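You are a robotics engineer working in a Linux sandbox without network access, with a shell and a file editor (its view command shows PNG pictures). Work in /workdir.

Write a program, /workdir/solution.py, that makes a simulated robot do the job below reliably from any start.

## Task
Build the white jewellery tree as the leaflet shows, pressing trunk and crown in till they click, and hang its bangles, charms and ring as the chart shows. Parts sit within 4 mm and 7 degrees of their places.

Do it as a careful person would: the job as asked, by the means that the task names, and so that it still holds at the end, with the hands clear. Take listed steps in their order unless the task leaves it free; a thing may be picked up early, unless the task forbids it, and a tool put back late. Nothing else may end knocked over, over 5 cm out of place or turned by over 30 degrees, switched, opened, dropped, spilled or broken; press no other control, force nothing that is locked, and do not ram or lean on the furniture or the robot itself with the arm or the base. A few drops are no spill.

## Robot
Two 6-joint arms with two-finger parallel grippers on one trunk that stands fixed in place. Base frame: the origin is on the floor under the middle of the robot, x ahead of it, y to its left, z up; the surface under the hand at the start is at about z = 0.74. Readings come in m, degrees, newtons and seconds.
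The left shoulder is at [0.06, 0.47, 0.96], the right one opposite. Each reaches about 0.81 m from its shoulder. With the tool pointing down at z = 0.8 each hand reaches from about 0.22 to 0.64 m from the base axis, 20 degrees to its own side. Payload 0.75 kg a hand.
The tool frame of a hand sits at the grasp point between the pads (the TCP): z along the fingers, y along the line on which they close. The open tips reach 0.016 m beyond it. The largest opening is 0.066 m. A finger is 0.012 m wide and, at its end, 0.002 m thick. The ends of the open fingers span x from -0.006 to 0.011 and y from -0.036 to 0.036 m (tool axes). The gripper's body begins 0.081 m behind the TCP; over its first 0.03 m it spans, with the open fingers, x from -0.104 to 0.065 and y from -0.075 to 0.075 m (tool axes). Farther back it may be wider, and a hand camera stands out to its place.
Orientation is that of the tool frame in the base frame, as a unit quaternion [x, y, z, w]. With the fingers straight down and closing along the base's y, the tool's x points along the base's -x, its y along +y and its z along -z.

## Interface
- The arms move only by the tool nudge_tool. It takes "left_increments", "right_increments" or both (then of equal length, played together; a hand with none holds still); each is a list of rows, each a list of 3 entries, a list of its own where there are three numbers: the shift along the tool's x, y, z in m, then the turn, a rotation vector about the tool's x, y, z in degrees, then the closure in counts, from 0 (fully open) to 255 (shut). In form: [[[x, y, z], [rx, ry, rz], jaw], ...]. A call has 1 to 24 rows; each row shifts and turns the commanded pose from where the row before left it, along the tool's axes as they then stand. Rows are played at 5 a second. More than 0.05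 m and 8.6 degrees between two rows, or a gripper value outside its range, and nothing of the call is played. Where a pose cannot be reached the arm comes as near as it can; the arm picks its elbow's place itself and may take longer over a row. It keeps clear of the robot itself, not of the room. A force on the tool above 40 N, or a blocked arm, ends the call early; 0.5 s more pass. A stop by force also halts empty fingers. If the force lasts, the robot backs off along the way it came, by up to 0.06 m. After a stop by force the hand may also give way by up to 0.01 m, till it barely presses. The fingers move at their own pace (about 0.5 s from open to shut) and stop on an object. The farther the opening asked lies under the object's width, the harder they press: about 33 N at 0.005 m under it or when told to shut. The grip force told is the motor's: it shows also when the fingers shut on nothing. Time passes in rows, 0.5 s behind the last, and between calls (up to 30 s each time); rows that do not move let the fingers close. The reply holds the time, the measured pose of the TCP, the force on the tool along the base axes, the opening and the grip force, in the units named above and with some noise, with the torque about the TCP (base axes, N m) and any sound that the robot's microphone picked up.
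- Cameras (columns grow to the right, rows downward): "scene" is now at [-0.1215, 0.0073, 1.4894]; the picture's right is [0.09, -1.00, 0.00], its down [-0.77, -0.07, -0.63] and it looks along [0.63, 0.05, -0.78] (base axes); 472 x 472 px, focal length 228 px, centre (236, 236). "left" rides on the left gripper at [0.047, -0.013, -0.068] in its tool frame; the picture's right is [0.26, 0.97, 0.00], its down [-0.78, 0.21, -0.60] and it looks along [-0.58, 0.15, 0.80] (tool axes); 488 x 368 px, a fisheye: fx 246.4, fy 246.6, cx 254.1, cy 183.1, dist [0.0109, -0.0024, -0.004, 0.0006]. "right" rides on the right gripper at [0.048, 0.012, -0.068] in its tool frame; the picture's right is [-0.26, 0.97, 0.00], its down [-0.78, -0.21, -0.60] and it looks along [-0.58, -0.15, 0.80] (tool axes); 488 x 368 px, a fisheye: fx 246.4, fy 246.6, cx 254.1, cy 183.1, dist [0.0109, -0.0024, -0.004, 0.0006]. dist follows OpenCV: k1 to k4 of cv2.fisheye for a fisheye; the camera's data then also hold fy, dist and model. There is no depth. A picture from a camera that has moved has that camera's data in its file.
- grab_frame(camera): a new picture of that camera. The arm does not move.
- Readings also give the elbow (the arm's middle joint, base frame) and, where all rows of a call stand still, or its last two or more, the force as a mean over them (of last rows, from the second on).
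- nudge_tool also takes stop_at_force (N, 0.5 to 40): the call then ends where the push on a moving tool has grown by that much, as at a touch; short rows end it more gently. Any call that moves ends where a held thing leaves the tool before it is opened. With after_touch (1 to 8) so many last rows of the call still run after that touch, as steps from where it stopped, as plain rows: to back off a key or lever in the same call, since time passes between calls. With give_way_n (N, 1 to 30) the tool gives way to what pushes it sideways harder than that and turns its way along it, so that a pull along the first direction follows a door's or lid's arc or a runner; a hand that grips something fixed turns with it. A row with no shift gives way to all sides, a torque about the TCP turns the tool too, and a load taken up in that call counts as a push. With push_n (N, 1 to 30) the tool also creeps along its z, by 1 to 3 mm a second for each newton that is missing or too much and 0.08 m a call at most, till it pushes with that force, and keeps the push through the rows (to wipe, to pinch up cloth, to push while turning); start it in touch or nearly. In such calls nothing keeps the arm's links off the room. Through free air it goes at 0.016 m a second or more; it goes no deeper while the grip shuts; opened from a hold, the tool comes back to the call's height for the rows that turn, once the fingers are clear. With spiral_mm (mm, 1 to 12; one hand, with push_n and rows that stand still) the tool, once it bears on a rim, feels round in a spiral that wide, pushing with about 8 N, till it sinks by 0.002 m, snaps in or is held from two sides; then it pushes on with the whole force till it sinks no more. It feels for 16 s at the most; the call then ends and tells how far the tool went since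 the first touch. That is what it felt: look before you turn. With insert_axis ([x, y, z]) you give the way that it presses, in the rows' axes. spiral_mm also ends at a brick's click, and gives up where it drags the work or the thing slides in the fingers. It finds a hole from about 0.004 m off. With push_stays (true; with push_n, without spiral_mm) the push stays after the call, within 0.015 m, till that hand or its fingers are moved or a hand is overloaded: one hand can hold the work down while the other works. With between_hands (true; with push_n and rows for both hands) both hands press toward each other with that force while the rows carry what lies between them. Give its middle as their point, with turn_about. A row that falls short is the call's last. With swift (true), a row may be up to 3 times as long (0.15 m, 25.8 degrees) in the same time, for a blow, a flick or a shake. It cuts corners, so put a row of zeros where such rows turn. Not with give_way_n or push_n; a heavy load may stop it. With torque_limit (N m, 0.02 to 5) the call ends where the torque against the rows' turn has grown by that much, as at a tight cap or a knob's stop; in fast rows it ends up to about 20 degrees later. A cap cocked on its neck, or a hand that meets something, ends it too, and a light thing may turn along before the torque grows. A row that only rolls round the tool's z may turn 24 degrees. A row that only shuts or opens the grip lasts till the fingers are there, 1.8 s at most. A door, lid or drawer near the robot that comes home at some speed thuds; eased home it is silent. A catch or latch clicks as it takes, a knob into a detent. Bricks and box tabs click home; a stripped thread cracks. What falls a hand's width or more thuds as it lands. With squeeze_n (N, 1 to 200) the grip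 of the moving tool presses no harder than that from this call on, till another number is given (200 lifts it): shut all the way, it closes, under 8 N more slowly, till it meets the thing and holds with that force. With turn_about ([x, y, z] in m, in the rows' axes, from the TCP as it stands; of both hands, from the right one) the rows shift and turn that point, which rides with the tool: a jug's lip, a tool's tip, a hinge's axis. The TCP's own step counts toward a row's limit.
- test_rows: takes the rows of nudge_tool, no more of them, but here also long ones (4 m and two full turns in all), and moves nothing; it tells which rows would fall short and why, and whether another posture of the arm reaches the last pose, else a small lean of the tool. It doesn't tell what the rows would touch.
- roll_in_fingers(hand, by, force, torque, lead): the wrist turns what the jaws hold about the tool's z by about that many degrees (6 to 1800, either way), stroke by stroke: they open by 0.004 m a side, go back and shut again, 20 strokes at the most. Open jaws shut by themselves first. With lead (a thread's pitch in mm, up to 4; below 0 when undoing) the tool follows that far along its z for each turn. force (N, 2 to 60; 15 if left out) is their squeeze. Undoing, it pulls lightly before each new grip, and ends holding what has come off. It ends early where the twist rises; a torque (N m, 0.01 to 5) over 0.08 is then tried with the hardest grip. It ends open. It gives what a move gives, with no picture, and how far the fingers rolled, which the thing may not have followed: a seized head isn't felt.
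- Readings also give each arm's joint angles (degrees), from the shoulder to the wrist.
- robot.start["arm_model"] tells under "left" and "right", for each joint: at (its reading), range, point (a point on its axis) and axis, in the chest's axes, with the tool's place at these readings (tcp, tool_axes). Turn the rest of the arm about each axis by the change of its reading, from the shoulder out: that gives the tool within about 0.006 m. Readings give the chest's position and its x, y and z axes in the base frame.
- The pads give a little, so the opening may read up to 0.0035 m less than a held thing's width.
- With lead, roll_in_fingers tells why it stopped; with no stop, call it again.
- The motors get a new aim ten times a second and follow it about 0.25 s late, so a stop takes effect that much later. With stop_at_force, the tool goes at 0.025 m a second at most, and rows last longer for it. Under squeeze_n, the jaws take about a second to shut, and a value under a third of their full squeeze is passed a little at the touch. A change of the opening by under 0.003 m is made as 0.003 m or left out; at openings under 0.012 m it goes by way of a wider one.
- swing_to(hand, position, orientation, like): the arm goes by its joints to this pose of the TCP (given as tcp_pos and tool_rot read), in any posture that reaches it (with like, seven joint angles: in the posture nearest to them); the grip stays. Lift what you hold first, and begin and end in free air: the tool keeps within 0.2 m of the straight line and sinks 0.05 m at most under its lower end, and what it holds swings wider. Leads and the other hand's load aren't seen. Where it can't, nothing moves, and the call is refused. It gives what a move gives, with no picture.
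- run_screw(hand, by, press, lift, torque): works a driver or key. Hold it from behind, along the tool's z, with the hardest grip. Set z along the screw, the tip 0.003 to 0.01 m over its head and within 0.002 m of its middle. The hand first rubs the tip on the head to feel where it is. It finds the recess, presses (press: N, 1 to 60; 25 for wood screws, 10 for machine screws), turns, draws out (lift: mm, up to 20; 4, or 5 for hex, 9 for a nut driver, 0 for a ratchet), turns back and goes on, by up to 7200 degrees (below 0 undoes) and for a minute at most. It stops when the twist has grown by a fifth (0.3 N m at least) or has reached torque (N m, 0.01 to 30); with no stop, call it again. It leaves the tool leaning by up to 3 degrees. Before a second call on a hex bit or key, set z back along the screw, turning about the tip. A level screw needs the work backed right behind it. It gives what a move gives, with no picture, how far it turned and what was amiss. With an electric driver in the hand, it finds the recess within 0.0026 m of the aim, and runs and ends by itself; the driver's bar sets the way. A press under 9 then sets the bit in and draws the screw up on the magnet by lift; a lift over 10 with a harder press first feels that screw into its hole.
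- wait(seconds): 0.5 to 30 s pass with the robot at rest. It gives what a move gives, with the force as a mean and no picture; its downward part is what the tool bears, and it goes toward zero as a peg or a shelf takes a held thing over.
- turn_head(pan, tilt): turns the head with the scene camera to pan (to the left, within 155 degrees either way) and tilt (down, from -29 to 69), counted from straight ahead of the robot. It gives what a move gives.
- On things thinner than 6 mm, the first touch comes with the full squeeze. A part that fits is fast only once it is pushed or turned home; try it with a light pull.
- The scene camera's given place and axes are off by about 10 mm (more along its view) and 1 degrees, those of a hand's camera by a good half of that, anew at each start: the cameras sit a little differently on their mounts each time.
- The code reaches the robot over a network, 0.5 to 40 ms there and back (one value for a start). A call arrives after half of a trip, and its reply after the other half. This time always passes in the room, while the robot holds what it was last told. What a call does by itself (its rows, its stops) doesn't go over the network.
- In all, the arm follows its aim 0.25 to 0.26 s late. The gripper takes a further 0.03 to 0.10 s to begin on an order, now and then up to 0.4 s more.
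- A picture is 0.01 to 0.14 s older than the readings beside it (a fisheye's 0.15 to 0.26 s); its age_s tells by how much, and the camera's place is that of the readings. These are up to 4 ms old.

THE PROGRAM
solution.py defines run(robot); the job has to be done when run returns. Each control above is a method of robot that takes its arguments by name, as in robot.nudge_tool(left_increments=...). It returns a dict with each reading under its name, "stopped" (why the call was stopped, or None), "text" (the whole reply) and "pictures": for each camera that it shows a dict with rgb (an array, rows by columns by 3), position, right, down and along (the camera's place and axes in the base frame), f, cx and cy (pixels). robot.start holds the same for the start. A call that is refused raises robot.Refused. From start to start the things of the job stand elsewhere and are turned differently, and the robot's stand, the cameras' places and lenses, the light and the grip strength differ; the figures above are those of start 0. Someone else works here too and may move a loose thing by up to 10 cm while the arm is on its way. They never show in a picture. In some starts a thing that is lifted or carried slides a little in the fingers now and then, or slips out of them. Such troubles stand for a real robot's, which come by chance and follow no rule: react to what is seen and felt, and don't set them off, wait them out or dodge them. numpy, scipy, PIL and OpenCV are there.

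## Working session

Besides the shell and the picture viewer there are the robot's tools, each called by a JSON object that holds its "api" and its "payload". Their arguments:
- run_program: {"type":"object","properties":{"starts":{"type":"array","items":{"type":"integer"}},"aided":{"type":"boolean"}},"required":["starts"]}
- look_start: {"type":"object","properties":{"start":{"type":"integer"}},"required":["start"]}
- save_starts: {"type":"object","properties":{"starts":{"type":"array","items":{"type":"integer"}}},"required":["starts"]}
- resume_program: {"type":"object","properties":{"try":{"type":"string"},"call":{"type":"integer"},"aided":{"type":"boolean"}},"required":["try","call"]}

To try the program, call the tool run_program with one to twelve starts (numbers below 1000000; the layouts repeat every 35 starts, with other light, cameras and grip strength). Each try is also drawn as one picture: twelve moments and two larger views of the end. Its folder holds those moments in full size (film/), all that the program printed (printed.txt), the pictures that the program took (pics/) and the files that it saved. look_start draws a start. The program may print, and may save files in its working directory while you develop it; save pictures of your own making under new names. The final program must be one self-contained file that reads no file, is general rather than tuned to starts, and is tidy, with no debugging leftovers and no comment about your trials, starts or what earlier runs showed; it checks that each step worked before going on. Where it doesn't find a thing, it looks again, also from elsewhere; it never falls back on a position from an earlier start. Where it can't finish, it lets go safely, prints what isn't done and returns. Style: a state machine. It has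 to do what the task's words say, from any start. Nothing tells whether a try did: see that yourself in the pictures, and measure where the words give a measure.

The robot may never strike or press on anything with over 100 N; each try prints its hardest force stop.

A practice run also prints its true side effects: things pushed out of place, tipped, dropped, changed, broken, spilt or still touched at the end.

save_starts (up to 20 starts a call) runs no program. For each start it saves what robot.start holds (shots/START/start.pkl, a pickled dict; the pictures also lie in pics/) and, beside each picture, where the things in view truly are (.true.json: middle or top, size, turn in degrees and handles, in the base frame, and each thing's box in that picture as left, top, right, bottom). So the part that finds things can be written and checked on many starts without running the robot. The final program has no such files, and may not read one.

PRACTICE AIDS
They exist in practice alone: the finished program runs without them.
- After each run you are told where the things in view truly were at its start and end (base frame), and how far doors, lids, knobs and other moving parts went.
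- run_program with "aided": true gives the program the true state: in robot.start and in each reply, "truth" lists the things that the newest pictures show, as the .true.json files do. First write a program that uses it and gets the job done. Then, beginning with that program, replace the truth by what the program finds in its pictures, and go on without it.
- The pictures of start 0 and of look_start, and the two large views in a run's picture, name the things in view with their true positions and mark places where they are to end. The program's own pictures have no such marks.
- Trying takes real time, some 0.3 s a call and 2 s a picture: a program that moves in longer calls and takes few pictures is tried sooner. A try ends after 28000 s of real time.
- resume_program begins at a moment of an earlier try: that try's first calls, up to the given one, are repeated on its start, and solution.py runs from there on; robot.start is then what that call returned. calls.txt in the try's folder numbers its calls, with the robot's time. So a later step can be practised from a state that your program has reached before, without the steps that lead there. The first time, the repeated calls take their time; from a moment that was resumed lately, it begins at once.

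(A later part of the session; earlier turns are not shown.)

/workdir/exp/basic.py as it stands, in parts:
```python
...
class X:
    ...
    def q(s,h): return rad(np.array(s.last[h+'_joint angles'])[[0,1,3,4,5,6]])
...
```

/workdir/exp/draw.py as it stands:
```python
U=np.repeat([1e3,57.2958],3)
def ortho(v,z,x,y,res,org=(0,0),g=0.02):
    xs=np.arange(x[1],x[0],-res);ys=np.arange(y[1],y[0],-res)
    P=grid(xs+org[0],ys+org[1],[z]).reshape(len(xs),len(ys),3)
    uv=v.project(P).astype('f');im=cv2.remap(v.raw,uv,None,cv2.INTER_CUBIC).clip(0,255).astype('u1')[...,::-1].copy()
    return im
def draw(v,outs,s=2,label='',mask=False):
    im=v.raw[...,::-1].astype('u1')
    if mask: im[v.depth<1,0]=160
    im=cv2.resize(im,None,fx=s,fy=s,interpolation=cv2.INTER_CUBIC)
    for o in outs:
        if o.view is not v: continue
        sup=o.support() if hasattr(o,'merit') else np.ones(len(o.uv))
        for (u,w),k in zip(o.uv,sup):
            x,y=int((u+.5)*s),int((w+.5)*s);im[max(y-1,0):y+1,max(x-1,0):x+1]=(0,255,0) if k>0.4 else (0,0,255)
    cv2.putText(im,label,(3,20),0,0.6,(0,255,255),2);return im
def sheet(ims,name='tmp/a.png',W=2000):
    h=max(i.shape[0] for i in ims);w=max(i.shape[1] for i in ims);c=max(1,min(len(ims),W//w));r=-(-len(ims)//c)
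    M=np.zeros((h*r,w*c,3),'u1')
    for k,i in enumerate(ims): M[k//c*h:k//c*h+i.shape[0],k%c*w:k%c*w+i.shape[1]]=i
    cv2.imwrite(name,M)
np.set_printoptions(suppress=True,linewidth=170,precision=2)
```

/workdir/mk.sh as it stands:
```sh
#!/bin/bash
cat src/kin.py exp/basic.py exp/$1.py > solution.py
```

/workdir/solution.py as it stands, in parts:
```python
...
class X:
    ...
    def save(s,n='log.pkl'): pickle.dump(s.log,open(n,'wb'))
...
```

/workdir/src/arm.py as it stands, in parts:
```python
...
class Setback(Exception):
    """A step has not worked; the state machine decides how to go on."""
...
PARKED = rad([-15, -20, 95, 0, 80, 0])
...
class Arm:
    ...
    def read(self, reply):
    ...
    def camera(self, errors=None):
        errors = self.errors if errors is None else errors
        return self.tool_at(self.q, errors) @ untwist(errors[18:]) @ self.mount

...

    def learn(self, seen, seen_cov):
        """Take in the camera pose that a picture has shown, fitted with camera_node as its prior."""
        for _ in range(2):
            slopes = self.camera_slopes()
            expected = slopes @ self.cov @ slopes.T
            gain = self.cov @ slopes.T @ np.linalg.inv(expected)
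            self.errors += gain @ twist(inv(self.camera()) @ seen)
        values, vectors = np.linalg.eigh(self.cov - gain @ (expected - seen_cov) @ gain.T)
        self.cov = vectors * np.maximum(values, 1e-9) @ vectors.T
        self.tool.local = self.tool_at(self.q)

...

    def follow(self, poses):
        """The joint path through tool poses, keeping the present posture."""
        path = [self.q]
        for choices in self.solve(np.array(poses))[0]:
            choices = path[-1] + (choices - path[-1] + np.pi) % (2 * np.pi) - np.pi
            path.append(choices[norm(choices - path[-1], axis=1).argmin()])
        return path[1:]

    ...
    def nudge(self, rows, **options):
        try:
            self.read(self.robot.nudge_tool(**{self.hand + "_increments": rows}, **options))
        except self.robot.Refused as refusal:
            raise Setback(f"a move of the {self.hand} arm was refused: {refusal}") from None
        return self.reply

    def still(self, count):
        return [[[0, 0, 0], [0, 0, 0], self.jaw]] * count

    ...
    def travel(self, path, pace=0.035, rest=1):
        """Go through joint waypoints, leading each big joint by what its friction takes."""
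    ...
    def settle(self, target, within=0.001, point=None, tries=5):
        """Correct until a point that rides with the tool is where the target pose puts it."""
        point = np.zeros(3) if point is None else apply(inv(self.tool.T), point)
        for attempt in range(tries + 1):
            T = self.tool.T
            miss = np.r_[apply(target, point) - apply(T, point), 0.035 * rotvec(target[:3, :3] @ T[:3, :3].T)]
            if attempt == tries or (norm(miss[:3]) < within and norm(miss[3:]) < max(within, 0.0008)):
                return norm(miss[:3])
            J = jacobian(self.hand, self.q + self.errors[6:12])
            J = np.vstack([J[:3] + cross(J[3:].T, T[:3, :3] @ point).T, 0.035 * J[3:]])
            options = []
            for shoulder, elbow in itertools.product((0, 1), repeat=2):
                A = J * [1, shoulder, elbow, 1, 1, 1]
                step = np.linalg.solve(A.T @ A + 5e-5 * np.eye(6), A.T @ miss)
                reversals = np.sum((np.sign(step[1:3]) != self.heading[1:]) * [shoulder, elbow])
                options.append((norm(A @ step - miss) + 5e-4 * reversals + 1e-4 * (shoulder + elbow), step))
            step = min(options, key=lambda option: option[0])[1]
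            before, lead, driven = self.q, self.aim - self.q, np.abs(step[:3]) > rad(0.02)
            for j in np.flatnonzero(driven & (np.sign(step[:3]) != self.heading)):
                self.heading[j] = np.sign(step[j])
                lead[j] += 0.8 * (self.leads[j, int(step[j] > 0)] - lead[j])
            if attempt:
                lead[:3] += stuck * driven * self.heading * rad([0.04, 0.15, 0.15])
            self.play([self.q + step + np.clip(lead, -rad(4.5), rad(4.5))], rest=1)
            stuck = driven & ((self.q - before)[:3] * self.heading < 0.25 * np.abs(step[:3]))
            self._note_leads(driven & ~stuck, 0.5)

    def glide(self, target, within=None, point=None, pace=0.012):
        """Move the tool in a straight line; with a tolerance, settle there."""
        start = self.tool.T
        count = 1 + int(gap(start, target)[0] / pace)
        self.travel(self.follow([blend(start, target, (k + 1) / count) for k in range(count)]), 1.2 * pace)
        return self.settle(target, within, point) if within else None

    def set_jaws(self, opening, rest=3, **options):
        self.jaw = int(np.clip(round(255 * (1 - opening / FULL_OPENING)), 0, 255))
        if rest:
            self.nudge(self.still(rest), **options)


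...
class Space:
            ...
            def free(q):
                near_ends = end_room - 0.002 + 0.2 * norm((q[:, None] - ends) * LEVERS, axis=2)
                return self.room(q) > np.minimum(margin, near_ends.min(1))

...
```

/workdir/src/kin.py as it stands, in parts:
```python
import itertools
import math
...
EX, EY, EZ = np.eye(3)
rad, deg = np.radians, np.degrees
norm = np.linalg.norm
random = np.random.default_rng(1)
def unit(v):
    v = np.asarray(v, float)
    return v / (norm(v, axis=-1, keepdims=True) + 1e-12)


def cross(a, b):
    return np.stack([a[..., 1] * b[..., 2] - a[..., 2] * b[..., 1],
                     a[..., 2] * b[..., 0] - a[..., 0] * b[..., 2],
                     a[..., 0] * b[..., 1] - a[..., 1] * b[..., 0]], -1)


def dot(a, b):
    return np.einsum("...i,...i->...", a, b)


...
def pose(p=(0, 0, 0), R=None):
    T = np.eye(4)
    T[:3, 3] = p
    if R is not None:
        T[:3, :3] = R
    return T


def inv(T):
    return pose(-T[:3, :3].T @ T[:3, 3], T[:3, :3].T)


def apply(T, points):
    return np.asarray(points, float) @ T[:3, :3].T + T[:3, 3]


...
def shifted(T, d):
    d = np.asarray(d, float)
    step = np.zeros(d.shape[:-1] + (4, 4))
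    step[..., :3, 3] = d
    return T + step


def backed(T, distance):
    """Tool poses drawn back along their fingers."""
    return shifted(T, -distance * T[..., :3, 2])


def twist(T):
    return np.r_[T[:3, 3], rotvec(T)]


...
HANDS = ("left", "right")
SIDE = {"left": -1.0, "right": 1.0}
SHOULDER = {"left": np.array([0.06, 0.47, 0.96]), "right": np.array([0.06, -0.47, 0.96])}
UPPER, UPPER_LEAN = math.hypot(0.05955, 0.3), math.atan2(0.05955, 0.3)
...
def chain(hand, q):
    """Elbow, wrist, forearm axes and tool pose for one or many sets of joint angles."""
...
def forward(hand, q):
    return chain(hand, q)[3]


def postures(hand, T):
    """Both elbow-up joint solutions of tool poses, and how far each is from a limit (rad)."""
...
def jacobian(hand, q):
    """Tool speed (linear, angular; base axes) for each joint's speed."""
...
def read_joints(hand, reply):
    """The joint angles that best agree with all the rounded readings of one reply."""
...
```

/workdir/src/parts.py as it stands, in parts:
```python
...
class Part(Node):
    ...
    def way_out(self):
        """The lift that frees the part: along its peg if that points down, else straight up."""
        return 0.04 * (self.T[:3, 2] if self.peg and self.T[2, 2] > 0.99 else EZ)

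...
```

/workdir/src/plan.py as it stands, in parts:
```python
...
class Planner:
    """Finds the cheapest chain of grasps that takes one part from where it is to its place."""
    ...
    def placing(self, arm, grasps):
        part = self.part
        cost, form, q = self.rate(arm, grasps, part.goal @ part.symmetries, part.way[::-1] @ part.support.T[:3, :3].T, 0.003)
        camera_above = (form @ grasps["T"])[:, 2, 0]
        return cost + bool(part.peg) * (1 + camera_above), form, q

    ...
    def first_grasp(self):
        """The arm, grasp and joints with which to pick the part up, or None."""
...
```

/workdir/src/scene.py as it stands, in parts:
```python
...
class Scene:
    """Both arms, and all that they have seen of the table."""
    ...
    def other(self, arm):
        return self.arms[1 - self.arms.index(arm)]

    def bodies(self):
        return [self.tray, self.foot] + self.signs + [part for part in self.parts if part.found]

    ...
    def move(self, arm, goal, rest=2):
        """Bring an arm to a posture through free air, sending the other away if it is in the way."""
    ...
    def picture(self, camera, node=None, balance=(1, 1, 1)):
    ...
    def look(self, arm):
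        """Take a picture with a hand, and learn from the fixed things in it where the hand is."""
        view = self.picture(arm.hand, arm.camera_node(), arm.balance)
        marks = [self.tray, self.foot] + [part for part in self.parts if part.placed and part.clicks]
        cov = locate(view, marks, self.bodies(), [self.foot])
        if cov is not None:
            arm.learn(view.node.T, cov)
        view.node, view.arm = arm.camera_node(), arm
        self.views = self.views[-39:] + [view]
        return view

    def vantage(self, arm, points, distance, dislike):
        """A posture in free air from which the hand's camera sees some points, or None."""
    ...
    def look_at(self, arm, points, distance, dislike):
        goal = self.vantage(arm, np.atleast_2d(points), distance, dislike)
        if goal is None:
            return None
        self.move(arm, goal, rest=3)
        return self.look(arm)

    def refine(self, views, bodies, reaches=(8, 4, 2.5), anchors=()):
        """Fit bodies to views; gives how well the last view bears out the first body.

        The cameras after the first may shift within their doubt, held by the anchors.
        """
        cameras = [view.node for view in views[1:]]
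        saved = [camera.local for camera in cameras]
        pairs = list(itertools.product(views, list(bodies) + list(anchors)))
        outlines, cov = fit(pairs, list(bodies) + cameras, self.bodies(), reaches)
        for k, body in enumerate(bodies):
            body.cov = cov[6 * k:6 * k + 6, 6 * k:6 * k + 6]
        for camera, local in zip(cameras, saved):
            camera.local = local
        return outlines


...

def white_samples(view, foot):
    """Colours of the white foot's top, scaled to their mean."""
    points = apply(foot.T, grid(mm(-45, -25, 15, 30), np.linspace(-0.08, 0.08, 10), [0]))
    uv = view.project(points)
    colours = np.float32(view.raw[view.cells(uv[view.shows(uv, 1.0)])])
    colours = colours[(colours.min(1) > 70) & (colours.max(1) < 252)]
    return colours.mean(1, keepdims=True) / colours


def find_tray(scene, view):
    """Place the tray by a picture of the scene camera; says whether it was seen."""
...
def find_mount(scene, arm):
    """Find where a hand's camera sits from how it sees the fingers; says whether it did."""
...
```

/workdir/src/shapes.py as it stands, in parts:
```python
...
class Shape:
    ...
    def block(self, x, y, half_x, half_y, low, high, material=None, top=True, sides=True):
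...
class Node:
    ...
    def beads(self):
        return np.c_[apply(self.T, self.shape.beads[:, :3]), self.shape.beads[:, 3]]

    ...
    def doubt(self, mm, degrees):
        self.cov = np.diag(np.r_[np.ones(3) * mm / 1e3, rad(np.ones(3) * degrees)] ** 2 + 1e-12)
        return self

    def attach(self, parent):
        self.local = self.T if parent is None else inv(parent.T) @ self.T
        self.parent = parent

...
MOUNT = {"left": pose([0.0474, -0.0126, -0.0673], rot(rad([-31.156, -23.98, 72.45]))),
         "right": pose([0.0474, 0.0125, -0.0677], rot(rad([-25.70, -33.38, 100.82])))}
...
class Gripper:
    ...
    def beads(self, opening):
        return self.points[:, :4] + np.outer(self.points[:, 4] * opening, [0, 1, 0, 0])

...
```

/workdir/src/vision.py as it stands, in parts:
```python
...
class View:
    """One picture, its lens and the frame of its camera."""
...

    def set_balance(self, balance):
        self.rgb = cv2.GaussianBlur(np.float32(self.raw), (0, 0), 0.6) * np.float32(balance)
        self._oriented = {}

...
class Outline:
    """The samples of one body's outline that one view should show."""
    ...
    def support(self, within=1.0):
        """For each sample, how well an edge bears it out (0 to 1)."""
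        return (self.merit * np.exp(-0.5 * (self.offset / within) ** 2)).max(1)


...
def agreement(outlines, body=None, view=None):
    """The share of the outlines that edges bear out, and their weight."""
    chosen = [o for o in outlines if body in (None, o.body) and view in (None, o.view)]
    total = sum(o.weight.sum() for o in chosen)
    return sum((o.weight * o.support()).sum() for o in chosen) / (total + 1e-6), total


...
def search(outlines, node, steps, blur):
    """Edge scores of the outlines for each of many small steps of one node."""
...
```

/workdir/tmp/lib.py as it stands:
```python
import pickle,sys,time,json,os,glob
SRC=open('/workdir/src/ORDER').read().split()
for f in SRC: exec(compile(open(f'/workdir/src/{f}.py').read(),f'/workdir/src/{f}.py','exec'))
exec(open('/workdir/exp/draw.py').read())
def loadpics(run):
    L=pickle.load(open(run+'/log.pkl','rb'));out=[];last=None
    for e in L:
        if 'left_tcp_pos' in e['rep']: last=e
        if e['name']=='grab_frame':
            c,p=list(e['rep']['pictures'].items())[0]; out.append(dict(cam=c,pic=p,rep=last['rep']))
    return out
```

```bash
cd /workdir; cat exp/e5.py; cat > tmp/k2.py <<'E'
exec(open('tmp/lib.py').read())
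for run in ('runs/008_start6','runs/007_start13','runs/005_start41'):
  L=pickle.load(open(run+'/log.pkl','rb'))
  for h in HANDS:
    X=[];Y=[];Q=[]
    for e in L:
        if e['name']=='swing_to' or 'push_n' in e['args'] or 'stop_at_force' in e['args']: break
        if e['name']!='nudge_tool' or h+'_increments' not in e['args']: continue
        r=e['rep'];q=read_joints(h,r);qc=postures(h,e['cmd'][h])[0];qc=qc[norm(qc-q,axis=1).argmin()]
        if np.abs(qc-q).max()>0.1 or abs(q[4])<0.3: continue
        w=np.r_[r[h+'_contact_force'],r[h+'_ft_torque']]
        X.append(q-qc);Y.append(jacobian(h,q).T@w);Q.append(q)
    X=np.array(X);Y=np.array(Y)
    if len(X)<8: continue
    print(run,h,len(X))
    for j in range(6):
        el,wr,_,T=chain(h,np.array(Q));r1=norm((el-SHOULDER[h])[:,:2],axis=1)*np.sign(np.array(Q)[:,1]+UPPER_LEAN);r2=norm((wr-SHOULDER[h])[:,:2],axis=1)-r1
        A=np.c_[X[:,j],np.ones(len(X)),r1,r2];c=np.linalg.lstsq(A,Y[:,j],rcond=None)[0]
        print('  j',j,c,'res %.2f'%np.std(A@c-Y[:,j]),'tau range',np.percentile(Y[:,j],[5,95]),'err',deg(np.percentile(X[:,j],[5,95])))
E
python3 tmp/k2.py
```

```text
import sys
def aim(p,az,pitch):
    z=np.array([np.cos(rad(az))*np.cos(rad(pitch)),np.sin(rad(az))*np.cos(rad(pitch)),-np.sin(rad(pitch))])
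    return pose(p,frame(z,-(EZ+[np.cos(rad(az)),np.sin(rad(az)),0])))
def run(robot):
    x=X(robot);sys.stdout=open('out.txt','w');np.set_printoptions(suppress=True,linewidth=170,precision=2)
    h='right'
    def show(tag,r,text=False):
        q=read_joints(h,r);c=min(postures(h,x.cmd[h],-1),key=lambda c:norm(c-q))
        print(tag,r['clock'],'p',np.round((forward(h,q)[:3,3]-T0[:3,3])*1e3,1),'e',deg(q-c),'F',r[h+'_contact_force'],r['stopped'] or '')
        if text: print('   ',{k:v for k,v in r.items() if not k.startswith(('left','right','chest','head','text','pic','npics','truth'))},r['text'].split('\n')[0][:300])
    def swing(T,tag):
        try: r=x.call('swing_to',hand=h,position=T[:3,3].tolist(),orientation=Rotation.from_matrix(T[:3,:3]).as_quat().tolist())
        except robot.Refused as e: print('refused',e);return
        x.cmd[h]=T.copy();show(tag,r)
    def go(d,tag,text=False,**k):
        r=x.line(h,[shifted(T0,np.array(d)/1e3)],**k);show(tag+str(d),r,text)
    try:
        x.joint('left',None,rad([-15,-20,95,0,80,0]));x.jaw[h]=255
        T0=aim((.50,0.0,.81),35,45)
        x.joint(h,shifted(T0,[0,0,.12]));swing(shifted(T0,[0,0,.12]),'swing');
        for d in ((0,0,60),(0,0,62),(2,0,62),(2,2,62),(0,0,80),(0,0,40)): swing(shifted(T0,np.array(d)/1e3),'swing%s'%(d,))
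        for d in ((0,0,80),(0,0,40),(30,0,40),(0,0,40),(0,30,40),(0,0,40),(0,0,0)): go(d,'free')
        for z in (-10,-20,-30,-40,-50,-60,-70): go((0,0,z),'press',still=2)
        for d in ((5,0,-70),(10,0,-70),(20,0,-70),(0,0,-70),(0,5,-70),(0,10,-70),(0,20,-70),(0,0,-70)): go(d,'side',still=1)
        go((0,0,0),'up')
        go((0,0,-80),'stop',True,stop_at_force=6,step=.005);x.cmd[h]=x.T(h);go((0,0,40),'up');swing(T0,'swing')
        r=x.call('nudge_tool',right_increments=[[[0,0,0],[0,0,0],255]]*20,push_n=10,insert_axis=(-T0[2,:3]).tolist());show('push',r,True)
        show('wait',x.call('wait',seconds=1));x.cmd[h]=x.T(h);go((0,0,40),'up');swing(shifted(T0,[0,0,-.01]),'swing')
        r=x.call('nudge_tool',right_increments=[[[0,0,0],[0,0,0],255]]*5,push_n=20,spiral_mm=4,insert_axis=(-T0[2,:3]).tolist());show('spiral',r,True);print(r['text'][-600:])
        show('wait',x.call('wait',seconds=1));x.cmd[h]=x.T(h);swing(x.T(h),'sync');go((0,0,40),'up');swing(T0,'swing')
    finally: x.save();sys.stdout.flush()
runs/007_start13 left 42
  j 0 [ 8.15  0.76 -0.16 -3.09] res 0.38 tau range [-0.77  0.48] err [-0.46  0.27]
  j 1 [68.72 -3.01 -2.16 12.28] res 0.91 tau range [-1.89  2.84] err [-0.76  1.68]
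  j 2 [213.31   1.38   5.49 -10.1 ] res 1.20 tau range [-2.7   2.91] err [-0.63  0.92]
  j 3 [-4.74 -0.54 -0.9   2.66] res 0.24 tau range [-0.34  0.44] err [-1.22  1.04]
  j 4 [ 6.49 -0.7   0.66  1.59] res 1.05 tau range [-1.74  1.81] err [-0.51  0.67]
  j 5 [-0.58  0.05 -0.04 -0.19] res 0.03 tau range [-0.04  0.04] err [-0.47  0.91]
runs/007_start13 right 39
  j 0 [-11.72  -0.13   0.12  -0.05] res 0.55 tau range [-1.13  0.69] err [-0.69  0.09]
  j 1 [37.76 -1.93 -2.4   8.56] res 1.07 tau range [-1.83  2.62] err [-1.02  1.92]
  j 2 [232.26  -0.47   6.46  -2.46] res 1.05 tau range [-2.86  3.26] err [-0.57  0.77]
  j 3 [-4.38 -0.3  -0.41  1.7 ] res 0.32 tau range [-0.54  0.59] err [-0.7   1.62]
  j 4 [ 3.6   0.87  2.15 -4.7 ] res 1.09 tau range [-1.94  1.8 ] err [-0.68  0.55]
  j 5 [-0.6   0.03  0.01 -0.14] res 0.02 tau range [-0.03  0.04] err [-1.48  0.76]
runs/005_start41 left 60
  j 0 [ 68.9    3.84  -0.22 -13.93] res 0.57 tau range [-1.1   0.75] err [-0.23  0.35]
  j 1 [-7.92 -4.29  2.93 15.63] res 0.84 tau range [-0.85  2.16] err [-0.52  1.99]
  j 2 [ 81.9  -18.98  15.57  62.35] res 1.97 tau range [-3.1   4.15] err [-2.4   0.54]
  j 3 [ 1.04 -0.49 -0.29  1.96] res 0.17 tau range [-0.3   0.26] err [-0.8   0.32]
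  j 4 [-37.4  -11.73   8.72  38.37] res 1.54 tau range [-2.07  3.34] err [-0.2   1.55]
  j 5 [ 0.98 -0.14 -0.07  0.55] res 0.03 tau range [-0.05  0.06] err [-0.74  0.44]
runs/005_start41 right 52
  j 0 [44.65 -8.   -6.58 32.98] res 0.69 tau range [-1.05  1.3 ] err [-0.87  0.21]
  j 1 [-9.43 -2.87  1.97 10.85] res 0.72 tau range [-0.52  2.07] err [-1.47  1.37]
  j 2 [103.17  -6.23  11.48  12.81] res 2.09 tau range [-3.22  3.98] err [-0.22  1.66]
  j 3 [ 3.57  0.42 -0.31 -1.53] res 0.23 tau range [-0.44  0.33] err [-0.34  1.32]
  j 4 [-46.61  -5.12   8.11  14.  ] res 1.74 tau range [-2.67  3.25] err [-0.74  0.56]
  j 5 [ 0.83 -0.2  -0.13  0.78] res 0.04 tau range [-0.07  0.06] err [-1.6   0.56]
```

```bash
cd /workdir; cat > tmp/k2.py <<'E'
exec(open('tmp/lib.py').read())
L=pickle.load(open('runs/008_start6/log.pkl','rb'));h='right'
for e in L[10:]:
        r=e['rep'];q=read_joints(h,r);qc=postures(h,e['cmd'][h])[0];qc=qc[norm(qc-q,axis=1).argmin()]
        w=np.r_[r.get(h+'_mean force',r[h+'_contact_force']),r[h+'_ft_torque']]
        print(e['name'][:5],(forward(h,q)[:3,3]-[.5,0,.81])*1e3,'e',deg(q-qc),'tau',jacobian(h,q).T@w,'F',w[:3])
print(deg(q))
E
python3 tmp/k2.py; tail -12 runs/008_start6/out.txt | cut -c1-500
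```

```text
nudge [-5.   -6.48 42.99] e [ 0.01  2.86  0.71 -0.2   0.14  0.32] tau [ 0.6   2.63  1.79  0.2   0.35 -0.02] F [-1.3 -0.2 -4.2]
nudge [-0.73 -2.12 37.61] e [ 0.02  0.08 -0.05  0.56  0.86 -0.18] tau [ 0.21 -2.46 -2.07 -0.12 -0.59  0.03] F [1.5 2.3 3.6]
nudge [23.47 -2.82 31.13] e [ 0.32 -0.06  1.39 -0.61  0.06  0.81] tau [-0.47  0.59  2.92  0.09  1.47 -0.05] F [-8.1 -9.4  1.1]
nudge [-1.62 -4.13  7.14] e [-0.08  3.44 -1.18  1.26  0.95 -1.04] tau [ 1.18  2.07 -1.44  0.05 -1.11  0.03] F [ 6.9 10.3 -5.7]
nudge [-0.93 24.32 30.01] e [-0.28  0.33  0.86  0.34 -0.02 -0.23] tau [-1.32  0.19  2.7   0.03  1.59 -0.04] F [ -6.8 -10.9   1.8]
nudge [-5.33 -3.03  8.48] e [ 0.28  3.01 -0.59  0.71  0.91 -0.39] tau [ 0.77  1.25 -1.9  -0.04 -1.19  0.02] F [ 7.2  9.7 -4.4]
nudge [-2.8  -0.39 -5.06] e [ 0.26  0.37 -0.04  0.48  0.59 -0.16] tau [-0.26 -1.68 -1.28 -0.1  -0.15  0.02] F [1.2 1.  2.5]
nudge [ -2.97  -1.38 -15.3 ] e [ 0.22  0.29  0.15  0.59  0.59 -0.4 ] tau [ 0.18 -1.74 -0.79 -0.02  0.01  0.04] F [-0.94 -0.21  3.16]
nudge [ -2.08  -0.57 -19.42] e [ 0.18 -0.3   0.3   0.64  0.43 -0.63] tau [-0.46 -4.25 -0.61 -0.03  0.52  0.05] F [-5.17 -6.25  9.08]
nudge [ -0.4    1.12 -19.72] e [ 0.15 -1.23  0.49  0.03  0.26 -0.14] tau [-0.34 -7.62 -1.98 -0.2   0.41 -0.01] F [-7.27 -8.23 14.99]
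nudge [  2.54   5.4  -20.02] e [ 0.14 -1.75 -0.07  0.23  0.06 -0.48] tau [ -0.3  -10.03  -4.52  -0.37  -0.27   0.02] F [-4.02 -4.71 17.12]
nudge [  4.83   7.91 -20.07] e [ 0.09 -2.58 -0.13  0.24 -0.1  -0.51] tau [ -0.25 -12.42  -5.87  -0.46  -0.38   0.01] F [-4.31 -4.91 20.82]
nudge [  7.29  10.91 -20.44] e [ 0.09 -3.29 -0.27 -0.64 -0.17  0.28] tau [ -0.26 -15.12  -7.27  -0.55  -0.37   0.03] F [-5.05 -5.7  24.98]
nudge [  8.42  12.66 -19.92] e [ 0.19 -4.4   0.11 -1.7   0.04  1.36] tau [ -0.47 -17.24  -8.27  -0.64  -0.09   0.03] F [-5.67 -6.79 28.46]
nudge [ 14.36  13.58 -20.42] e [ 0.13 -4.11 -0.3  -1.09 -0.15  0.68] tau [  0.05 -16.83  -8.14  -0.71  -0.48  -0.08] F [-6.  -6.1 27.5]
nudge [ 18.25  14.28 -20.05] e [ 0.26 -4.16 -0.24 -0.94 -0.12  0.57] tau [ -0.75 -17.69  -8.23  -0.71  -0.4   -0.06] F [-6.6 -8.4 29.2]
nudge [ 28.95  14.35 -19.95] e [ 0.16 -4.05 -0.26 -1.34 -0.51  0.92] tau [ -0.05 -17.49  -8.28  -0.59  -1.    -0.02] F [-7.1 -7.2 28.5]
nudge [ 15.49  18.31 -20.68] e [-0.14 -2.91 -2.35 -0.55 -0.52 -0.09] tau [  0.83 -17.02 -11.54  -0.84  -1.68   0.01] F [ 4.   6.  23.4]
nudge [ 12.41  20.76 -20.53] e [-0.12 -3.55 -1.2  -0.8  -0.67  0.23] tau [ -0.82 -17.88  -9.12  -0.78  -0.78  -0.06] F [-3.7 -6.4 28.3]
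nudge [ 10.77  23.78 -20.24] e [-0.13 -3.98 -0.41 -1.27 -0.78  0.81] tau [ -0.64 -16.69  -7.69  -0.7   -0.58  -0.07] F [-6.4 -8.9 27.4]
nudge [ 11.46  34.23 -20.01] e [-0.19 -3.8  -0.63 -1.08 -0.91  0.5 ] tau [ -0.85 -16.53  -7.66  -0.69  -0.8   -0.02] F [-6.2 -9.3 26.8]
nudge [ 12.68  20.2  -20.7 ] e [ 0.25 -2.95 -2.36 -0.05 -0.08 -0.58] tau [  0.8  -17.1  -11.69  -0.84  -1.55   0.05] F [ 4.2  6.7 23.5]
nudge [ -2.75   1.89 -19.13] e [ 0.29  2.33 -0.98 -0.55 -0.2   0.33] tau [ 0.86 -0.51 -2.79 -0.22 -1.44 -0.07] F [ 6.7  8.8 -2.3]
nudge [ -1.45   1.61 -19.34] e [  0.19  -7.91   2.18  22.68   3.1  -23.17] tau [-0.7  -0.55 -0.04 -0.07  0.07 -0.02] F [-0.1 -2.   1. ]
nudge [-2.86 -1.03 24.77] e [ 0.13  1.36  0.04 -0.14 -0.09  0.29] tau [ 1.    1.   -1.79 -0.09 -1.29 -0.05] F [ 6.1  8.6 -3.8]
swing [-1.9  -0.51 -4.49] e [ 0.11  4.7   0.35 -8.93 -3.48  9.51] tau [ 0.05 -1.1  -0.9  -0.   -0.14  0.07] F [0.7 1.2 1.6]
nudge [ -0.     1.76 -19.89] e [ 0.1   2.53 -0.29 -7.74 -1.86  7.65] tau [-0.24 -5.68 -1.57 -0.15  0.27 -0.01] F [-5.09 -5.72 11.11]
wait [  0.9    1.5  -19.92] e [-0.02  2.58 -0.34 -7.72 -2.03  7.63] tau [-0.25 -7.05 -2.06 -0.17  0.23  0.01] F [-6.09 -6.79 13.6 ]
nudge [-4.71 -7.57 -2.86] e [-0.1   3.91 -0.26  0.67  0.38 -0.33] tau [-0.3   2.89  2.11  0.1   0.56 -0.04] F [-0.9 -1.9 -4.3]
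swing [  0.82  -1.85 -13.86] e [ -0.02   6.02  -0.25 -11.45  -3.56  12.3 ] tau [-0.12 -1.87 -1.67 -0.09 -0.31  0.06] F [1.9 2.1 2.4]
nudge [  8.97 -10.64 -19.95] e [ -1.52   0.73   1.6  -10.08  -3.14   9.22] tau [-0.04 -6.85 -3.8  -0.26 -0.45  0.02] F [-0.75 -0.56 10.97]
wait [  8.77 -10.7  -20.12] e [ -1.52   0.72   1.66 -10.2   -3.17   9.29] tau [ 0.68 -6.97 -5.41 -0.34 -1.14  0.02] F [3.27 5.15 9.39]
swing [  8.86 -10.8  -20.13] e [-0.07  0.06 -0.09  0.26 -0.03 -0.57] tau [ 0.48 -5.22 -2.36 -0.2  -0.22 -0.03] F [-2.9 -1.6  9. ]
nudge [-5.51 -8.87  1.92] e [-0.13  2.96  0.96 -1.   -0.49  0.83] tau [-0.22  3.    2.04  0.15  0.52 -0.  ] F [-0.5 -1.2 -4.6]
swing [-1.62 -4.76 -8.14] e [-0.1   4.74  0.81 -9.17 -3.3   9.71] tau [-1.25 -1.87  0.12 -0.03  0.68  0.06] F [-2.3 -4.9  4.4]
[ 50.08  47.21  78.3  -43.43  15.91  53.32]
right_grip_force: 23.0
right_joint angles: [48.7, 48.7, 0.0, 79.3, -56.6, 11.7, 65.6]
right_elbow: [0.235, -0.2713, 1.113]
right joints allow a turn about the tool's z of: [110.0, -240.0]
the right tool went since the first touch: [0.008, -0.0087, -0.0002]
chest position: [-0.0002, 0.0, 0.9601]
chest axes: [[1.0, 0.0, 0.0002], [0.0, 1.0, 0.0], [-0.0002, 0.0, 1.0]]
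head pan, tilt: [5.6, 56.9]
wait 59.8 p [  8.8 -10.7 -20.1] e [ -1.52   0.72   1.66 -10.2   -3.17   9.29] F [3.5, 5.4, 9.7] 
sync 60.5 p [  8.9 -10.8 -20.1] e [-0.07  0.06 -0.09  0.26 -0.03 -0.57] F [-2.9, -1.6, 9.0] 
up(0, 0, 40) 61.4 p [-5.5 -8.9  1.9] e [-0.13  2.96  0.96 -1.   -0.49  0.83] F [-0.5, -1.2, -4.6] 
swing 62.3 p [-1.6 -4.8 -8.1] e [-0.1   0.37  0.5   0.25  0.35 -0.15] F [-2.3, -4.9, 4.4] 
```

```bash
cd /workdir; df -h . /tmp | cat; du -sh runs/*; ls runs/007_start13/pics | wc -l; grep -c grab runs/007_start13/calls.txt; cat runs/007_start13/pics/008_left.json; python3 - <<'E'
import pickle,cv2,numpy as np
L=pickle.load(open('runs/007_start13/log.pkl','rb'))
P=[e for e in L if e['name']=='grab_frame']
print(P[1]['rep']['text'][:300]); p=P[1]['rep']['pictures']['left']
print(np.abs(cv2.imread('runs/007_start13/pics/008_left.png')[...,::-1].astype(int)-p['rgb']).max(), p.keys(), P[1]['rep'].keys())
print(L[1]['rep']['text'][:1500])
E
```

```text
Filesystem      Size  Used Avail Use% Mounted on
/dev/vda        252G  1.8G   80G   3% /
/dev/vda        252G  1.8G   80G   3% /
860K	runs/002_start1
14M	runs/004_start0
83M	runs/005_start41
80M	runs/005_start6
5.7M	runs/006_start6
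37M	runs/007_start13
37M	runs/007_start9
5.3M	runs/008_start6
86
40
{"position": [0.2426, 0.2377, 0.8558], "right": [-0.02, 0.9846, -0.1736], "down": [0.2253, 0.1737, 0.9587], "along": [0.9741, -0.02, -0.2253], "f": 246.4, "cx": 254.1, "cy": 183.1, "fy": 246.6, "dist": [0.0109, -0.0024, -0.004, 0.0006], "model": "fisheye", "age_s": 0.199}taken
0 dict_keys(['position', 'right', 'down', 'along', 'f', 'cx', 'cy', 'fy', 'dist', 'model', 'age_s', 'rgb']) dict_keys(['stopped', 'text', 'taken', 'truth', 'pictures'])
clock: 2.9
left_tcp_pos: [0.3784, 0.5547, 1.1536]
left_tool_rot: [-0.128, 0.97, 0.019, 0.206]
left_contact_force: [7.4, 0.8, 6.4]
left_ft_torque: [-0.09, 0.24, 0.02]
left_opening: 0.0661
left_grip_force: 0.1
left_joint angles: [-15.5, -19.2, 0.0, 95.0, 1.1, 80.3, -0.4]
left_elbow: [0.0192, 0.4591, 1.2629]
right_tcp_pos: [0.3422, -0.089, 1.0001]
right_tool_rot: [-0.001, 1.0, -0.006, -0.004]
right_contact_force: [-0.1, 0.0, 0.3]
right_ft_torque: [-0.07, 0.03, 0.03]
right_opening: 0.0661
right_grip_force: 0.2
right_joint angles: [53.5, 24.2, 0.0, 67.5, 0.1, 89.1, 53.3]
right_elbow: [0.166, -0.3281, 1.2091]
left joints allow a turn about the tool's z of: [170.0, -170.0]
chest position: [0.0, -0.0, 0.96]
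chest axes: [[1.0, 0.0, 0.0], [0.0, 1.0, 0.0], [0.0, 0.0, 1.0]]
head pan, tilt: [3.3, 38.2]
```

```bash
cd /workdir; cat > exp/dev.py <<'E'


# ================= development harness (never part of the final program)
import os, pickle, sys, time, traceback, types, glob
class Pick(pickle.Pickler):
    def persistent_id(s, o):
        if isinstance(o, (type, types.FunctionType)) and globals().get(o.__name__) is o: return ('g', o.__name__)
        if isinstance(o, (Tap, Replay)): return ('robot',)
        if isinstance(o, np.ndarray) and id(o) in dev.files: return ('pic', dev.files[id(o)][0])
    def reducer_override(s, o):
        if isinstance(o, View):
            d = {k: v for k, v in o.__dict__.items() if k not in ('rgb', '_oriented', 'depth', 'clear') and not k.startswith('_')}
            d['depth'] = cv2.imencode('.png', np.uint16(np.clip(o.depth, 0, 9) * 1000))[1]
            d['clear'] = cv2.imencode('.png', o.clear)[1]
            return (new_view, (), d, None, None, set_view)
        return NotImplemented
def new_view(): return View.__new__(View)
def set_view(v, d):
    v.__dict__.update(d); v.depth = np.float32(cv2.imdecode(d['depth'], -1)) / 1000; v.clear = cv2.imdecode(d['clear'], -1)
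    v.set_balance(v.balance)
class Unpick(pickle.Unpickler):
    def persistent_load(s, p):
        if p[0] == 'g': return globals()[p[1]]
        if p[0] == 'robot': return dev.robot
        f = p[1] if os.path.exists(p[1]) else sorted(glob.glob('/workdir/runs/*/' + os.path.basename(p[1])))[0]
        a = np.load(f); dev.keep(a, p[1]); return a
class Tap:
    def __init__(s, robot): s.r = robot; s.start = robot.start; s.Refused = robot.Refused
    def __getattr__(s, name):
        if name.startswith('__'): raise AttributeError(name)
        def call(**a):
            dev.n += 1
            try: rep = getattr(s.r, name)(**a)
            except s.Refused as e:
                dev.record(name, a, str(e)); dev.note('REFUSED', name, str(e)[:200]); raise
            dev.record(name, a, rep)
            return rep
        return call
class Replay:
    class Refused(Exception): pass
    class End(BaseException): pass
    def __init__(s, run, n=0):
        s.f = open(run + '/log.pkl', 'rb'); s.n = n; s.start = Unpick(s.f).load()['rep']
    def __getattr__(s, name):
        if name.startswith('__'): raise AttributeError(name)
        def call(**a):
            while True:
                try: e = Unpick(s.f).load()
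                except EOFError: raise s.End('end of log')
                if e['n'] > s.n and (e['name'] == name or name == 'grab_frame' or e['name'] == 'grab_frame'): break
            if e['name'] != name or a.get('camera') != e['args'].get('camera'): raise s.End('diverged at %d: %s for %s' % (e['n'], e['name'], name))
            s.n = dev.n = e['n']
            if isinstance(e['rep'], str): raise s.Refused(e['rep'])
            dev.heed(e['rep']); return e['rep']
        return call
class Dev:
    def __init__(s): s.n = 0; s.files = {}; s.out = sys.stdout; s.log = None; s.robot = None; s.clock = 0; s.truth = {}; s.dir = '/workdir/tmp/dev/'; s.t0 = time.time(); s.stop = None; s.shown = []
    def keep(s, a, f):
        import weakref
        k = id(a); s.files[k] = (f, weakref.ref(a, lambda _: s.files.pop(k, None)))
    def heed(s, rep):
        s.clock = rep.get('clock', s.clock)
        if rep.get('truth'): s.things = rep['truth']
        for t in rep.get('truth') or []: s.truth[t['name']] = t
        extra = {k: v for k, v in rep.items() if v and not k.startswith(('left', 'right', 'chest', 'head', 'text', 'pic', 'truth', 'clock', 'taken'))}
        if extra: s.note('REPLY', str(extra)[:300])
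    def record(s, name, a, rep):
        if not isinstance(rep, str):
            for c, p in rep.get('pictures', {}).items():
                f = '%s_%04d_%s.npy' % (s.tag, s.n, c); p['rgb'] = np.array(p['rgb'], np.uint8); np.save(f, p['rgb']); s.keep(p['rgb'], f)
            s.heed(rep); rep = {k: ({c: dict(p) for c, p in v.items()} if k == 'pictures' else v) for k, v in rep.items()}
        Pick(s.log).dump(dict(n=s.n, name=name, args=a, rep=rep)); s.log.flush()
    def note(s, *a): print('%4d %6.1f' % (s.n, s.clock), *a, file=s.out, flush=True)
    def show(s, views, outs, label=''):
        f = s.dir + 'v%04d_%s.jpg' % (s.n, label.replace(' ', '_')[:30]); s.shown.append(f)
        cv2.imwrite(f, np.hstack([draw(v, outs, 2, '%d %s' % (s.n, label))[:736] if v.dist is not None else draw(v, outs, 2, label)[104:840] for v in views]))
    def checkpoint(s, job):
        s.note('=====', job.state.name, job.part.name if job.part else '', 'wall %.0f cpu %.0f' % (time.time() - s.t0, time.process_time()))
        if s.log:
            with open('c%04d.pkl' % s.n, 'wb') as f: Pick(f).dump((job, random.bit_generator.state, s.truth))
        if s.stop and eval(s.stop, globals(), dict(job=job, n=s.n, state=job.state.name, part=job.part.name if job.part else '')): raise Replay.End('stop')
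    def load(s, path):
        job, state, s.truth = Unpick(open(path, 'rb')).load(); random.bit_generator.state = state
        s.n = int(path[-8:-4]); return job
    def replay(s, run, n):
        run = glob.glob('/workdir/runs/%s*' % run)[0]; os.makedirs(s.dir, exist_ok=True); s.robot = Replay(run, n)
        return s.load('%s/c%04d.pkl' % (run, n))
dev = Dev()
def run(robot):
    dev.out = open('out.txt', 'w'); dev.log = open('log.pkl', 'wb'); dev.dir = ''; dev.tag = 'p%08x' % np.random.default_rng().integers(1 << 32)
    dev.robot = Tap(robot); dev.stop = STOP
    try:
        job = dev.load(RESUME) if RESUME else None
        dev.record('start', {}, robot.start)
        job = job or Job(dev.robot)
        globals().get('experiment', Job.run)(job)
    except Replay.End: pass
    except Exception: dev.note(traceback.format_exc()); print(traceback.format_exc()[-600:])
    dev.note('end wall %.0f cpu %.0f' % (time.time() - dev.t0, time.process_time()))
E
cat > mk.py <<'E'
#!/usr/bin/env python3
"""mk.py final | mk.py [resume=RUN:CALL] [stop=EXPR] [exp=NAME]"""
import sys,re,glob
a=dict(x.split('=',1) for x in sys.argv[1:] if '=' in x)
src=''.join(open(f'/workdir/src/{f}.py').read() for f in open('/workdir/src/ORDER').read().split())
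if 'final' in sys.argv:
    src=''.join(l for l in src.splitlines(True) if not re.match(r'\s*dev\.',l))
    assert not re.search(r'\bdev\b',src)
else:
    res=None
    if 'resume' in a:
        r,n=a['resume'].split(':');res='%s/c%04d.pkl'%(glob.glob('/workdir/runs/%s*'%r)[0],int(n));open(res)
    src+='\n'+open('/workdir/exp/draw.py').read()+open('/workdir/exp/dev.py').read()+'RESUME=%r\nSTOP=%r\n'%(res,a.get('stop'))
    if 'exp' in a: src+=open('/workdir/exp/%s.py'%a['exp']).read()
compile(src,'solution.py','exec');open('/workdir/solution.py','w').write(src);print(len(src.splitlines()),'lines')
E
chmod +x mk.py; rm mk.sh
cat >> tmp/lib.py <<'E'
exec(compile(open('/workdir/exp/dev.py').read(),'/workdir/exp/dev.py','exec'))
def entries(run):
    f=open(glob.glob('/workdir/runs/%s*'%run)[0]+'/log.pkl','rb')
    while True:
        try: yield Unpick(f).load()
        except EOFError: return
E
python3 - <<'E'
s=open('src/vision.py').read()
s=s.replace("""    def set_balance(self, balance):
        self.rgb =""","""    def set_balance(self, balance):
        self.balance = balance
        self.rgb =""")
open('src/vision.py','w').write(s)
E
cat > tmp/sh.py <<'E'
import sys,glob,cv2,numpy as np
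# sh.py RUN scale pattern-or-range...
d=sys.argv[1];d='tmp/dev' if d=='dev' else glob.glob('runs/%s*'%d)[0];s=float(sys.argv[2]);F=[]
for p in sys.argv[3:]:
    A=sorted(glob.glob(d+'/v*.jpg'))
    if p[0].isdigit():
        lo,hi=(p.split('-')*2)[:2];F+=[f for f in A if int(lo)<=int(f.split('/')[-1][1:5])<=int(hi)]
    else: F+=[f for f in A if p in f.split('/')[-1]]
ims=[]
for f in F:
    im=cv2.imread(f)
    for k in range(0,im.shape[1]-100,976): ims.append(cv2.resize(im[:,k:k+976],None,fx=s,fy=s,interpolation=cv2.INTER_AREA))
h=max(i.shape[0] for i in ims);w=max(i.shape[1] for i in ims);c=max(1,min(len(ims),2000//w));r=-(-len(ims)//c)
M=np.zeros((h*r,w*c,3),'u1')
for k,i in enumerate(ims): M[k//c*h:k//c*h+i.shape[0],k%c*w:k%c*w+i.shape[1]]=i
cv2.imwrite('tmp/a.png',M);print(len(ims),M.shape)
E
```

```text
(no output)
```

```bash
cd /workdir; python3 - <<'E'
s=open('src/shapes.py').read()
s=s.replace('''    def attach(self, parent):''','''    def loosen(self, mm, degrees, about=None):
        """Add to the doubt a shift along, and a turn about, the axes of some pose."""
        about = pose(self.shape.beads[:, :3].mean(0)) if about is None else inv(self.T) @ about
        R = about[:3, :3]
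        spread = np.block([[R, cross(about[:3, 3], R.T).T], [0 * R, R]]) * np.r_[np.ones(3) * mm / 1e3, rad(np.ones(3) * degrees)]
        self.cov = self.cov + spread @ spread.T

    def attach(self, parent):''')
open('src/shapes.py','w').write(s)
s=open('src/scene.py').read()
a=s.index('    def refine(self');b=s.index('def white_samples')
s=s[:a]+'''    def watch(self, part, *arms):
        """Fit a part to new pictures of some hands; says whether they bear it out."""
        views, parent = [self.look(arm) for arm in arms], part.parent
        for view in views:
            if view.arm.held is part:
                part.attach(view.node)
        seen = locate([(view, part) for view in views], [part] + [view.node for view in views], self.bodies(), 0.45, 8)
        for view in views if seen else ():
            view.arm.learn(view.node)
        part.attach(parent)
        return seen


def locate(pairs, free, occluders, least_share, least_weight):
    """Fit nodes, searching within the doubt of the first; they stay as they were if it fails."""
    node, saved = free[0], [each.local for each in free]
    outlines = [o for o in (Outline(view, body, occluders) for view, body in pairs) if len(o.uv)]
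    if not outlines:
        return False
    slopes = np.vstack([o.slopes(node) for o in outlines])
    blur = np.sqrt(np.mean(dot(slopes @ node.cov, slopes)))
    starts = [np.zeros(6)]
    if blur > 3:
        steps = 1.3 * random.multivariate_normal(np.zeros(6), node.cov, 3000)
        starts += list(steps[np.argsort(-search(outlines, node, steps, 4))[:4]])
    results = []
    for start in starts:
        for each, local in zip(free, saved):
            each.local = local
        outlines, cov = fit(pairs, free, occluders, (12, 8, 4, 2.5) if blur > 2 else (6, 3), start)
        results.append((agreement(outlines), cov, [each.local for each in free]))
        dev.tried = (dev.tried if len(results) > 1 else []) + [(results[-1][0], outlines)]
        if results[-1][0][0] > 0.7:
            break
    (share, weight), cov, poses = max(results, key=lambda result: result[0])
    seen = share > least_share and weight > least_weight
    dev.note("locate", getattr(node, "name", "camera"), "blur %.1f share %.2f w %.0f" % (blur, share, weight), seen, twist(inv(saved[0]) @ poses[0]) * U, np.sqrt(np.diag(cov))[:6] * U)
    dev.show(list(dict.fromkeys(v for v, _ in pairs)), max(dev.tried, key=lambda t: t[0])[1], getattr(node, "name", "camera"))
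    for k, each in enumerate(free):
        each.local = poses[k] if seen else saved[k]
        if seen:
            each.cov = cov[6 * k:6 * k + 6, 6 * k:6 * k + 6]
    return seen


'''+s[b:]
s=s.replace('''        cov = locate(view, marks, self.bodies(), [self.foot])
        if cov is not None:
            arm.learn(view.node.T, cov)
''','''        if locate([(view, mark) for mark in marks], [view.node, self.foot], self.bodies(), 0.35, 25):
            arm.learn(view.node)
''')
open('src/scene.py','w').write(s)
s=open('src/arm.py').read()
s=s.replace('def learn(self, seen, seen_cov):','def learn(self, seen):').replace('inv(self.camera()) @ seen)','inv(self.camera()) @ seen.T)').replace('expected - seen_cov','expected - seen.cov')
s=s.replace('''    def follow(self, poses):
        """The joint path through tool poses, keeping the present posture."""
        path = [self.q]''','''    def follow(self, poses, like=None):
        """The joint path through tool poses, keeping the present posture or a given one."""
        path = [self.q if like is None else like]''')
s=s.replace('''            if attempt == tries or (''','''            dev.note("settle", self.hand, attempt, miss * 1e3, "lead", deg(self.aim - self.q), self.heading)
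            if attempt == tries or (''')
open('src/arm.py','w').write(s)
E
cat > src/job.py <<'E'


# ---------------------------------------------------------------- the job

State = enum.Enum("State", "BEGIN SURVEY CHOOSE FIND PICK INSPECT HAND_OVER BRING INSERT HANG VERIFY RECOVER FINISH")


def from_side(direction, weight=6):
    """Dislike of lines of sight that differ from a direction."""
    return lambda sights: weight * norm(sights - unit(direction), axis=1)


class Job:
    def __init__(self, robot):
        self.scene = Scene(robot)
        self.state, self.part, self.arm, self.shunned = State.BEGIN, None, None, []

    def run(self):
        while self.state is not State.FINISH:
            dev.checkpoint(self)
            self.state = getattr(self, self.state.name.lower())()

    def begin(self):
        scene = self.scene
        for arm in scene.arms:
            arm.travel([PARKED])
        view = scene.picture("scene")
        if not find_tray(scene, view):
            raise Setback("the tray is not in sight")
        dev.note("tray", scene.tray.T[:3, 3] * 1e3)
        scene.views.append(view)
        for arm in scene.arms:
            arm.travel([rad([0, 8, 90, 0, 92, 0])])
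            ok = find_mount(scene, arm)
            dev.note("mount", ok, twist(inv(MOUNT[arm.hand]) @ arm.mount) * U)
            arm.travel([PARKED])
        return State.SURVEY

    def survey(self):
        scene = self.scene
        for arm in scene.arms:
            s, whites = -SIDE[arm.hand], []
            for place, sight, distance in (((0, 0.1), (0.2, -0.3), 0.33), ((-0.02, 0.25), (0.3, 0), 0.25), ((-0.12, 0.08), (0, -0.2), 0.22),
                                           ((0.08, 0.05), (0.1, -0.5), 0.25), ((0.05, 0), (0.8, -0.3), 0.25), ((-0.1, 0.2), (-0.2, -0.5), 0.25)):
                view = scene.look_at(arm, apply(scene.tray.T, [place[0], s * place[1], 0]), distance, from_side([sight[0], s * sight[1], -1]))
                if view:
                    whites += list(white_samples(view, scene.foot))
                    if len(whites) > 10:
                        arm.balance = np.median(whites, 0)
            dev.note(arm.hand, arm.balance, arm.errors[:6] * U, deg(arm.errors[6:12]), arm.errors[12:18] * U, arm.errors[18:] * U)
            scene.move(arm, PARKED)
        for part in scene.parts:
            if part.slot is not None and part.name != "spur":
                part.local, part.found = scene.tray.T @ part.slot, True
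                part.doubt(2, 3)
        return State.CHOOSE

    def choose(self):
        self.part = next((part for part in self.scene.parts if not part.placed), None)
        return State.PICK if self.part else State.FINISH

    def take(self, arm, grasp, q):
        scene, part = self.scene, self.part
        arm.set_jaws(grasp["width"] + JAW_SLACK, rest=0)
        scene.move(arm, arm.follow([backed(part.T @ grasp["T"], STANDOFF)], q)[0], rest=3)
        for back, within in ((0.022, 0.003), (0, 0.0015)):
            part.loosen(1, 1)
            if not scene.watch(part, arm):
                raise Setback(f"the {part.name} is not where it was")
            arm.glide(backed(part.T @ grasp["T"], back), within)
        arm.set_jaws(0, rest=2)
        dev.note("grip", arm.opening, grasp["width"], arm.reply[arm.hand + "_grip_force"])
        part.attach(arm.tool)
        arm.held, self.arm = part, arm

    def pick(self):
        choice = Planner(self.scene, self.part, self.shunned).first_grasp()
        lift = self.part.way_out()
        self.take(*choice)
        self.arm.glide(shifted(self.arm.tool.T, lift), pace=0.006)
        return State.INSPECT

    def inspect(self):
        part, arm = self.part, self.arm
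        part.loosen(2, (3, 6, 3), arm.tool.T)
        arm.nudge(arm.still(1))
        self.scene.watch(part, arm)
        return State.BRING

    def held_grasp(self):
        return np.array([(inv(self.part.local), self.arm.opening, 0)], GRASP)

    def bring(self):
        scene, part, arm = self.scene, self.part, self.arm
        cost, form, q = Planner(scene, part).placing(arm, self.held_grasp())
        dev.note("place", cost, deg(q))
        self.turn = inv(part.goal) @ form[0]
        scene.move(arm, arm.follow([self.tool_for(part.way[0] + 0.02 * EZ)], q[0])[0])
        arm.glide(self.tool_for(part.way[0]))
        own = unit(part.goal[:3, 3] - arm.camera()[:3, 3])
        goal = scene.vantage(scene.other(arm), apply(part.goal, [mm(0, 0, 0), mm(0, 0, 15)]), 0.11,
                             lambda sights: 6 * np.abs(sights[:, :2] @ unit(own[:2])) + 6 * np.abs(sights[:, 2] + 0.45))
        scene.move(scene.other(arm), goal, rest=3)
        return State.INSERT

    def tool_for(self, offset):
        part = self.part
        return shifted(part.goal @ self.turn, part.support.T[:3, :3] @ offset) @ inv(part.local)

    def insert(self):
        scene, part, arm = self.scene, self.part, self.arm
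        for height, within in ((0.007, 0.001), (0.003, 0.0005), (0.002, 0.0004)):
            part.loosen(0.5, 0.5)
            scene.watch(part, arm, scene.other(arm))
            dev.note("at", twist(inv(part.goal @ self.turn) @ part.T @ pose(-part.peg * EZ)) * U)
            arm.settle(self.tool_for((part.peg + height) * EZ), within, apply(part.T, -part.peg * EZ))
            arm.nudge(arm.still(1))
        scene.watch(part, arm, scene.other(arm))
        dev.note("at", twist(inv(part.goal @ self.turn) @ part.T @ pose(-part.peg * EZ)) * U)
        return State.VERIFY


def run(robot):
    Job(robot).run()
E
sed -i 's/^import itertools/import enum\nimport itertools/' src/kin.py; echo "kin shapes vision parts arm scene plan job" > src/ORDER; ./mk.py 'stop=state=="VERIFY"'
```

```text
1932 lines
```

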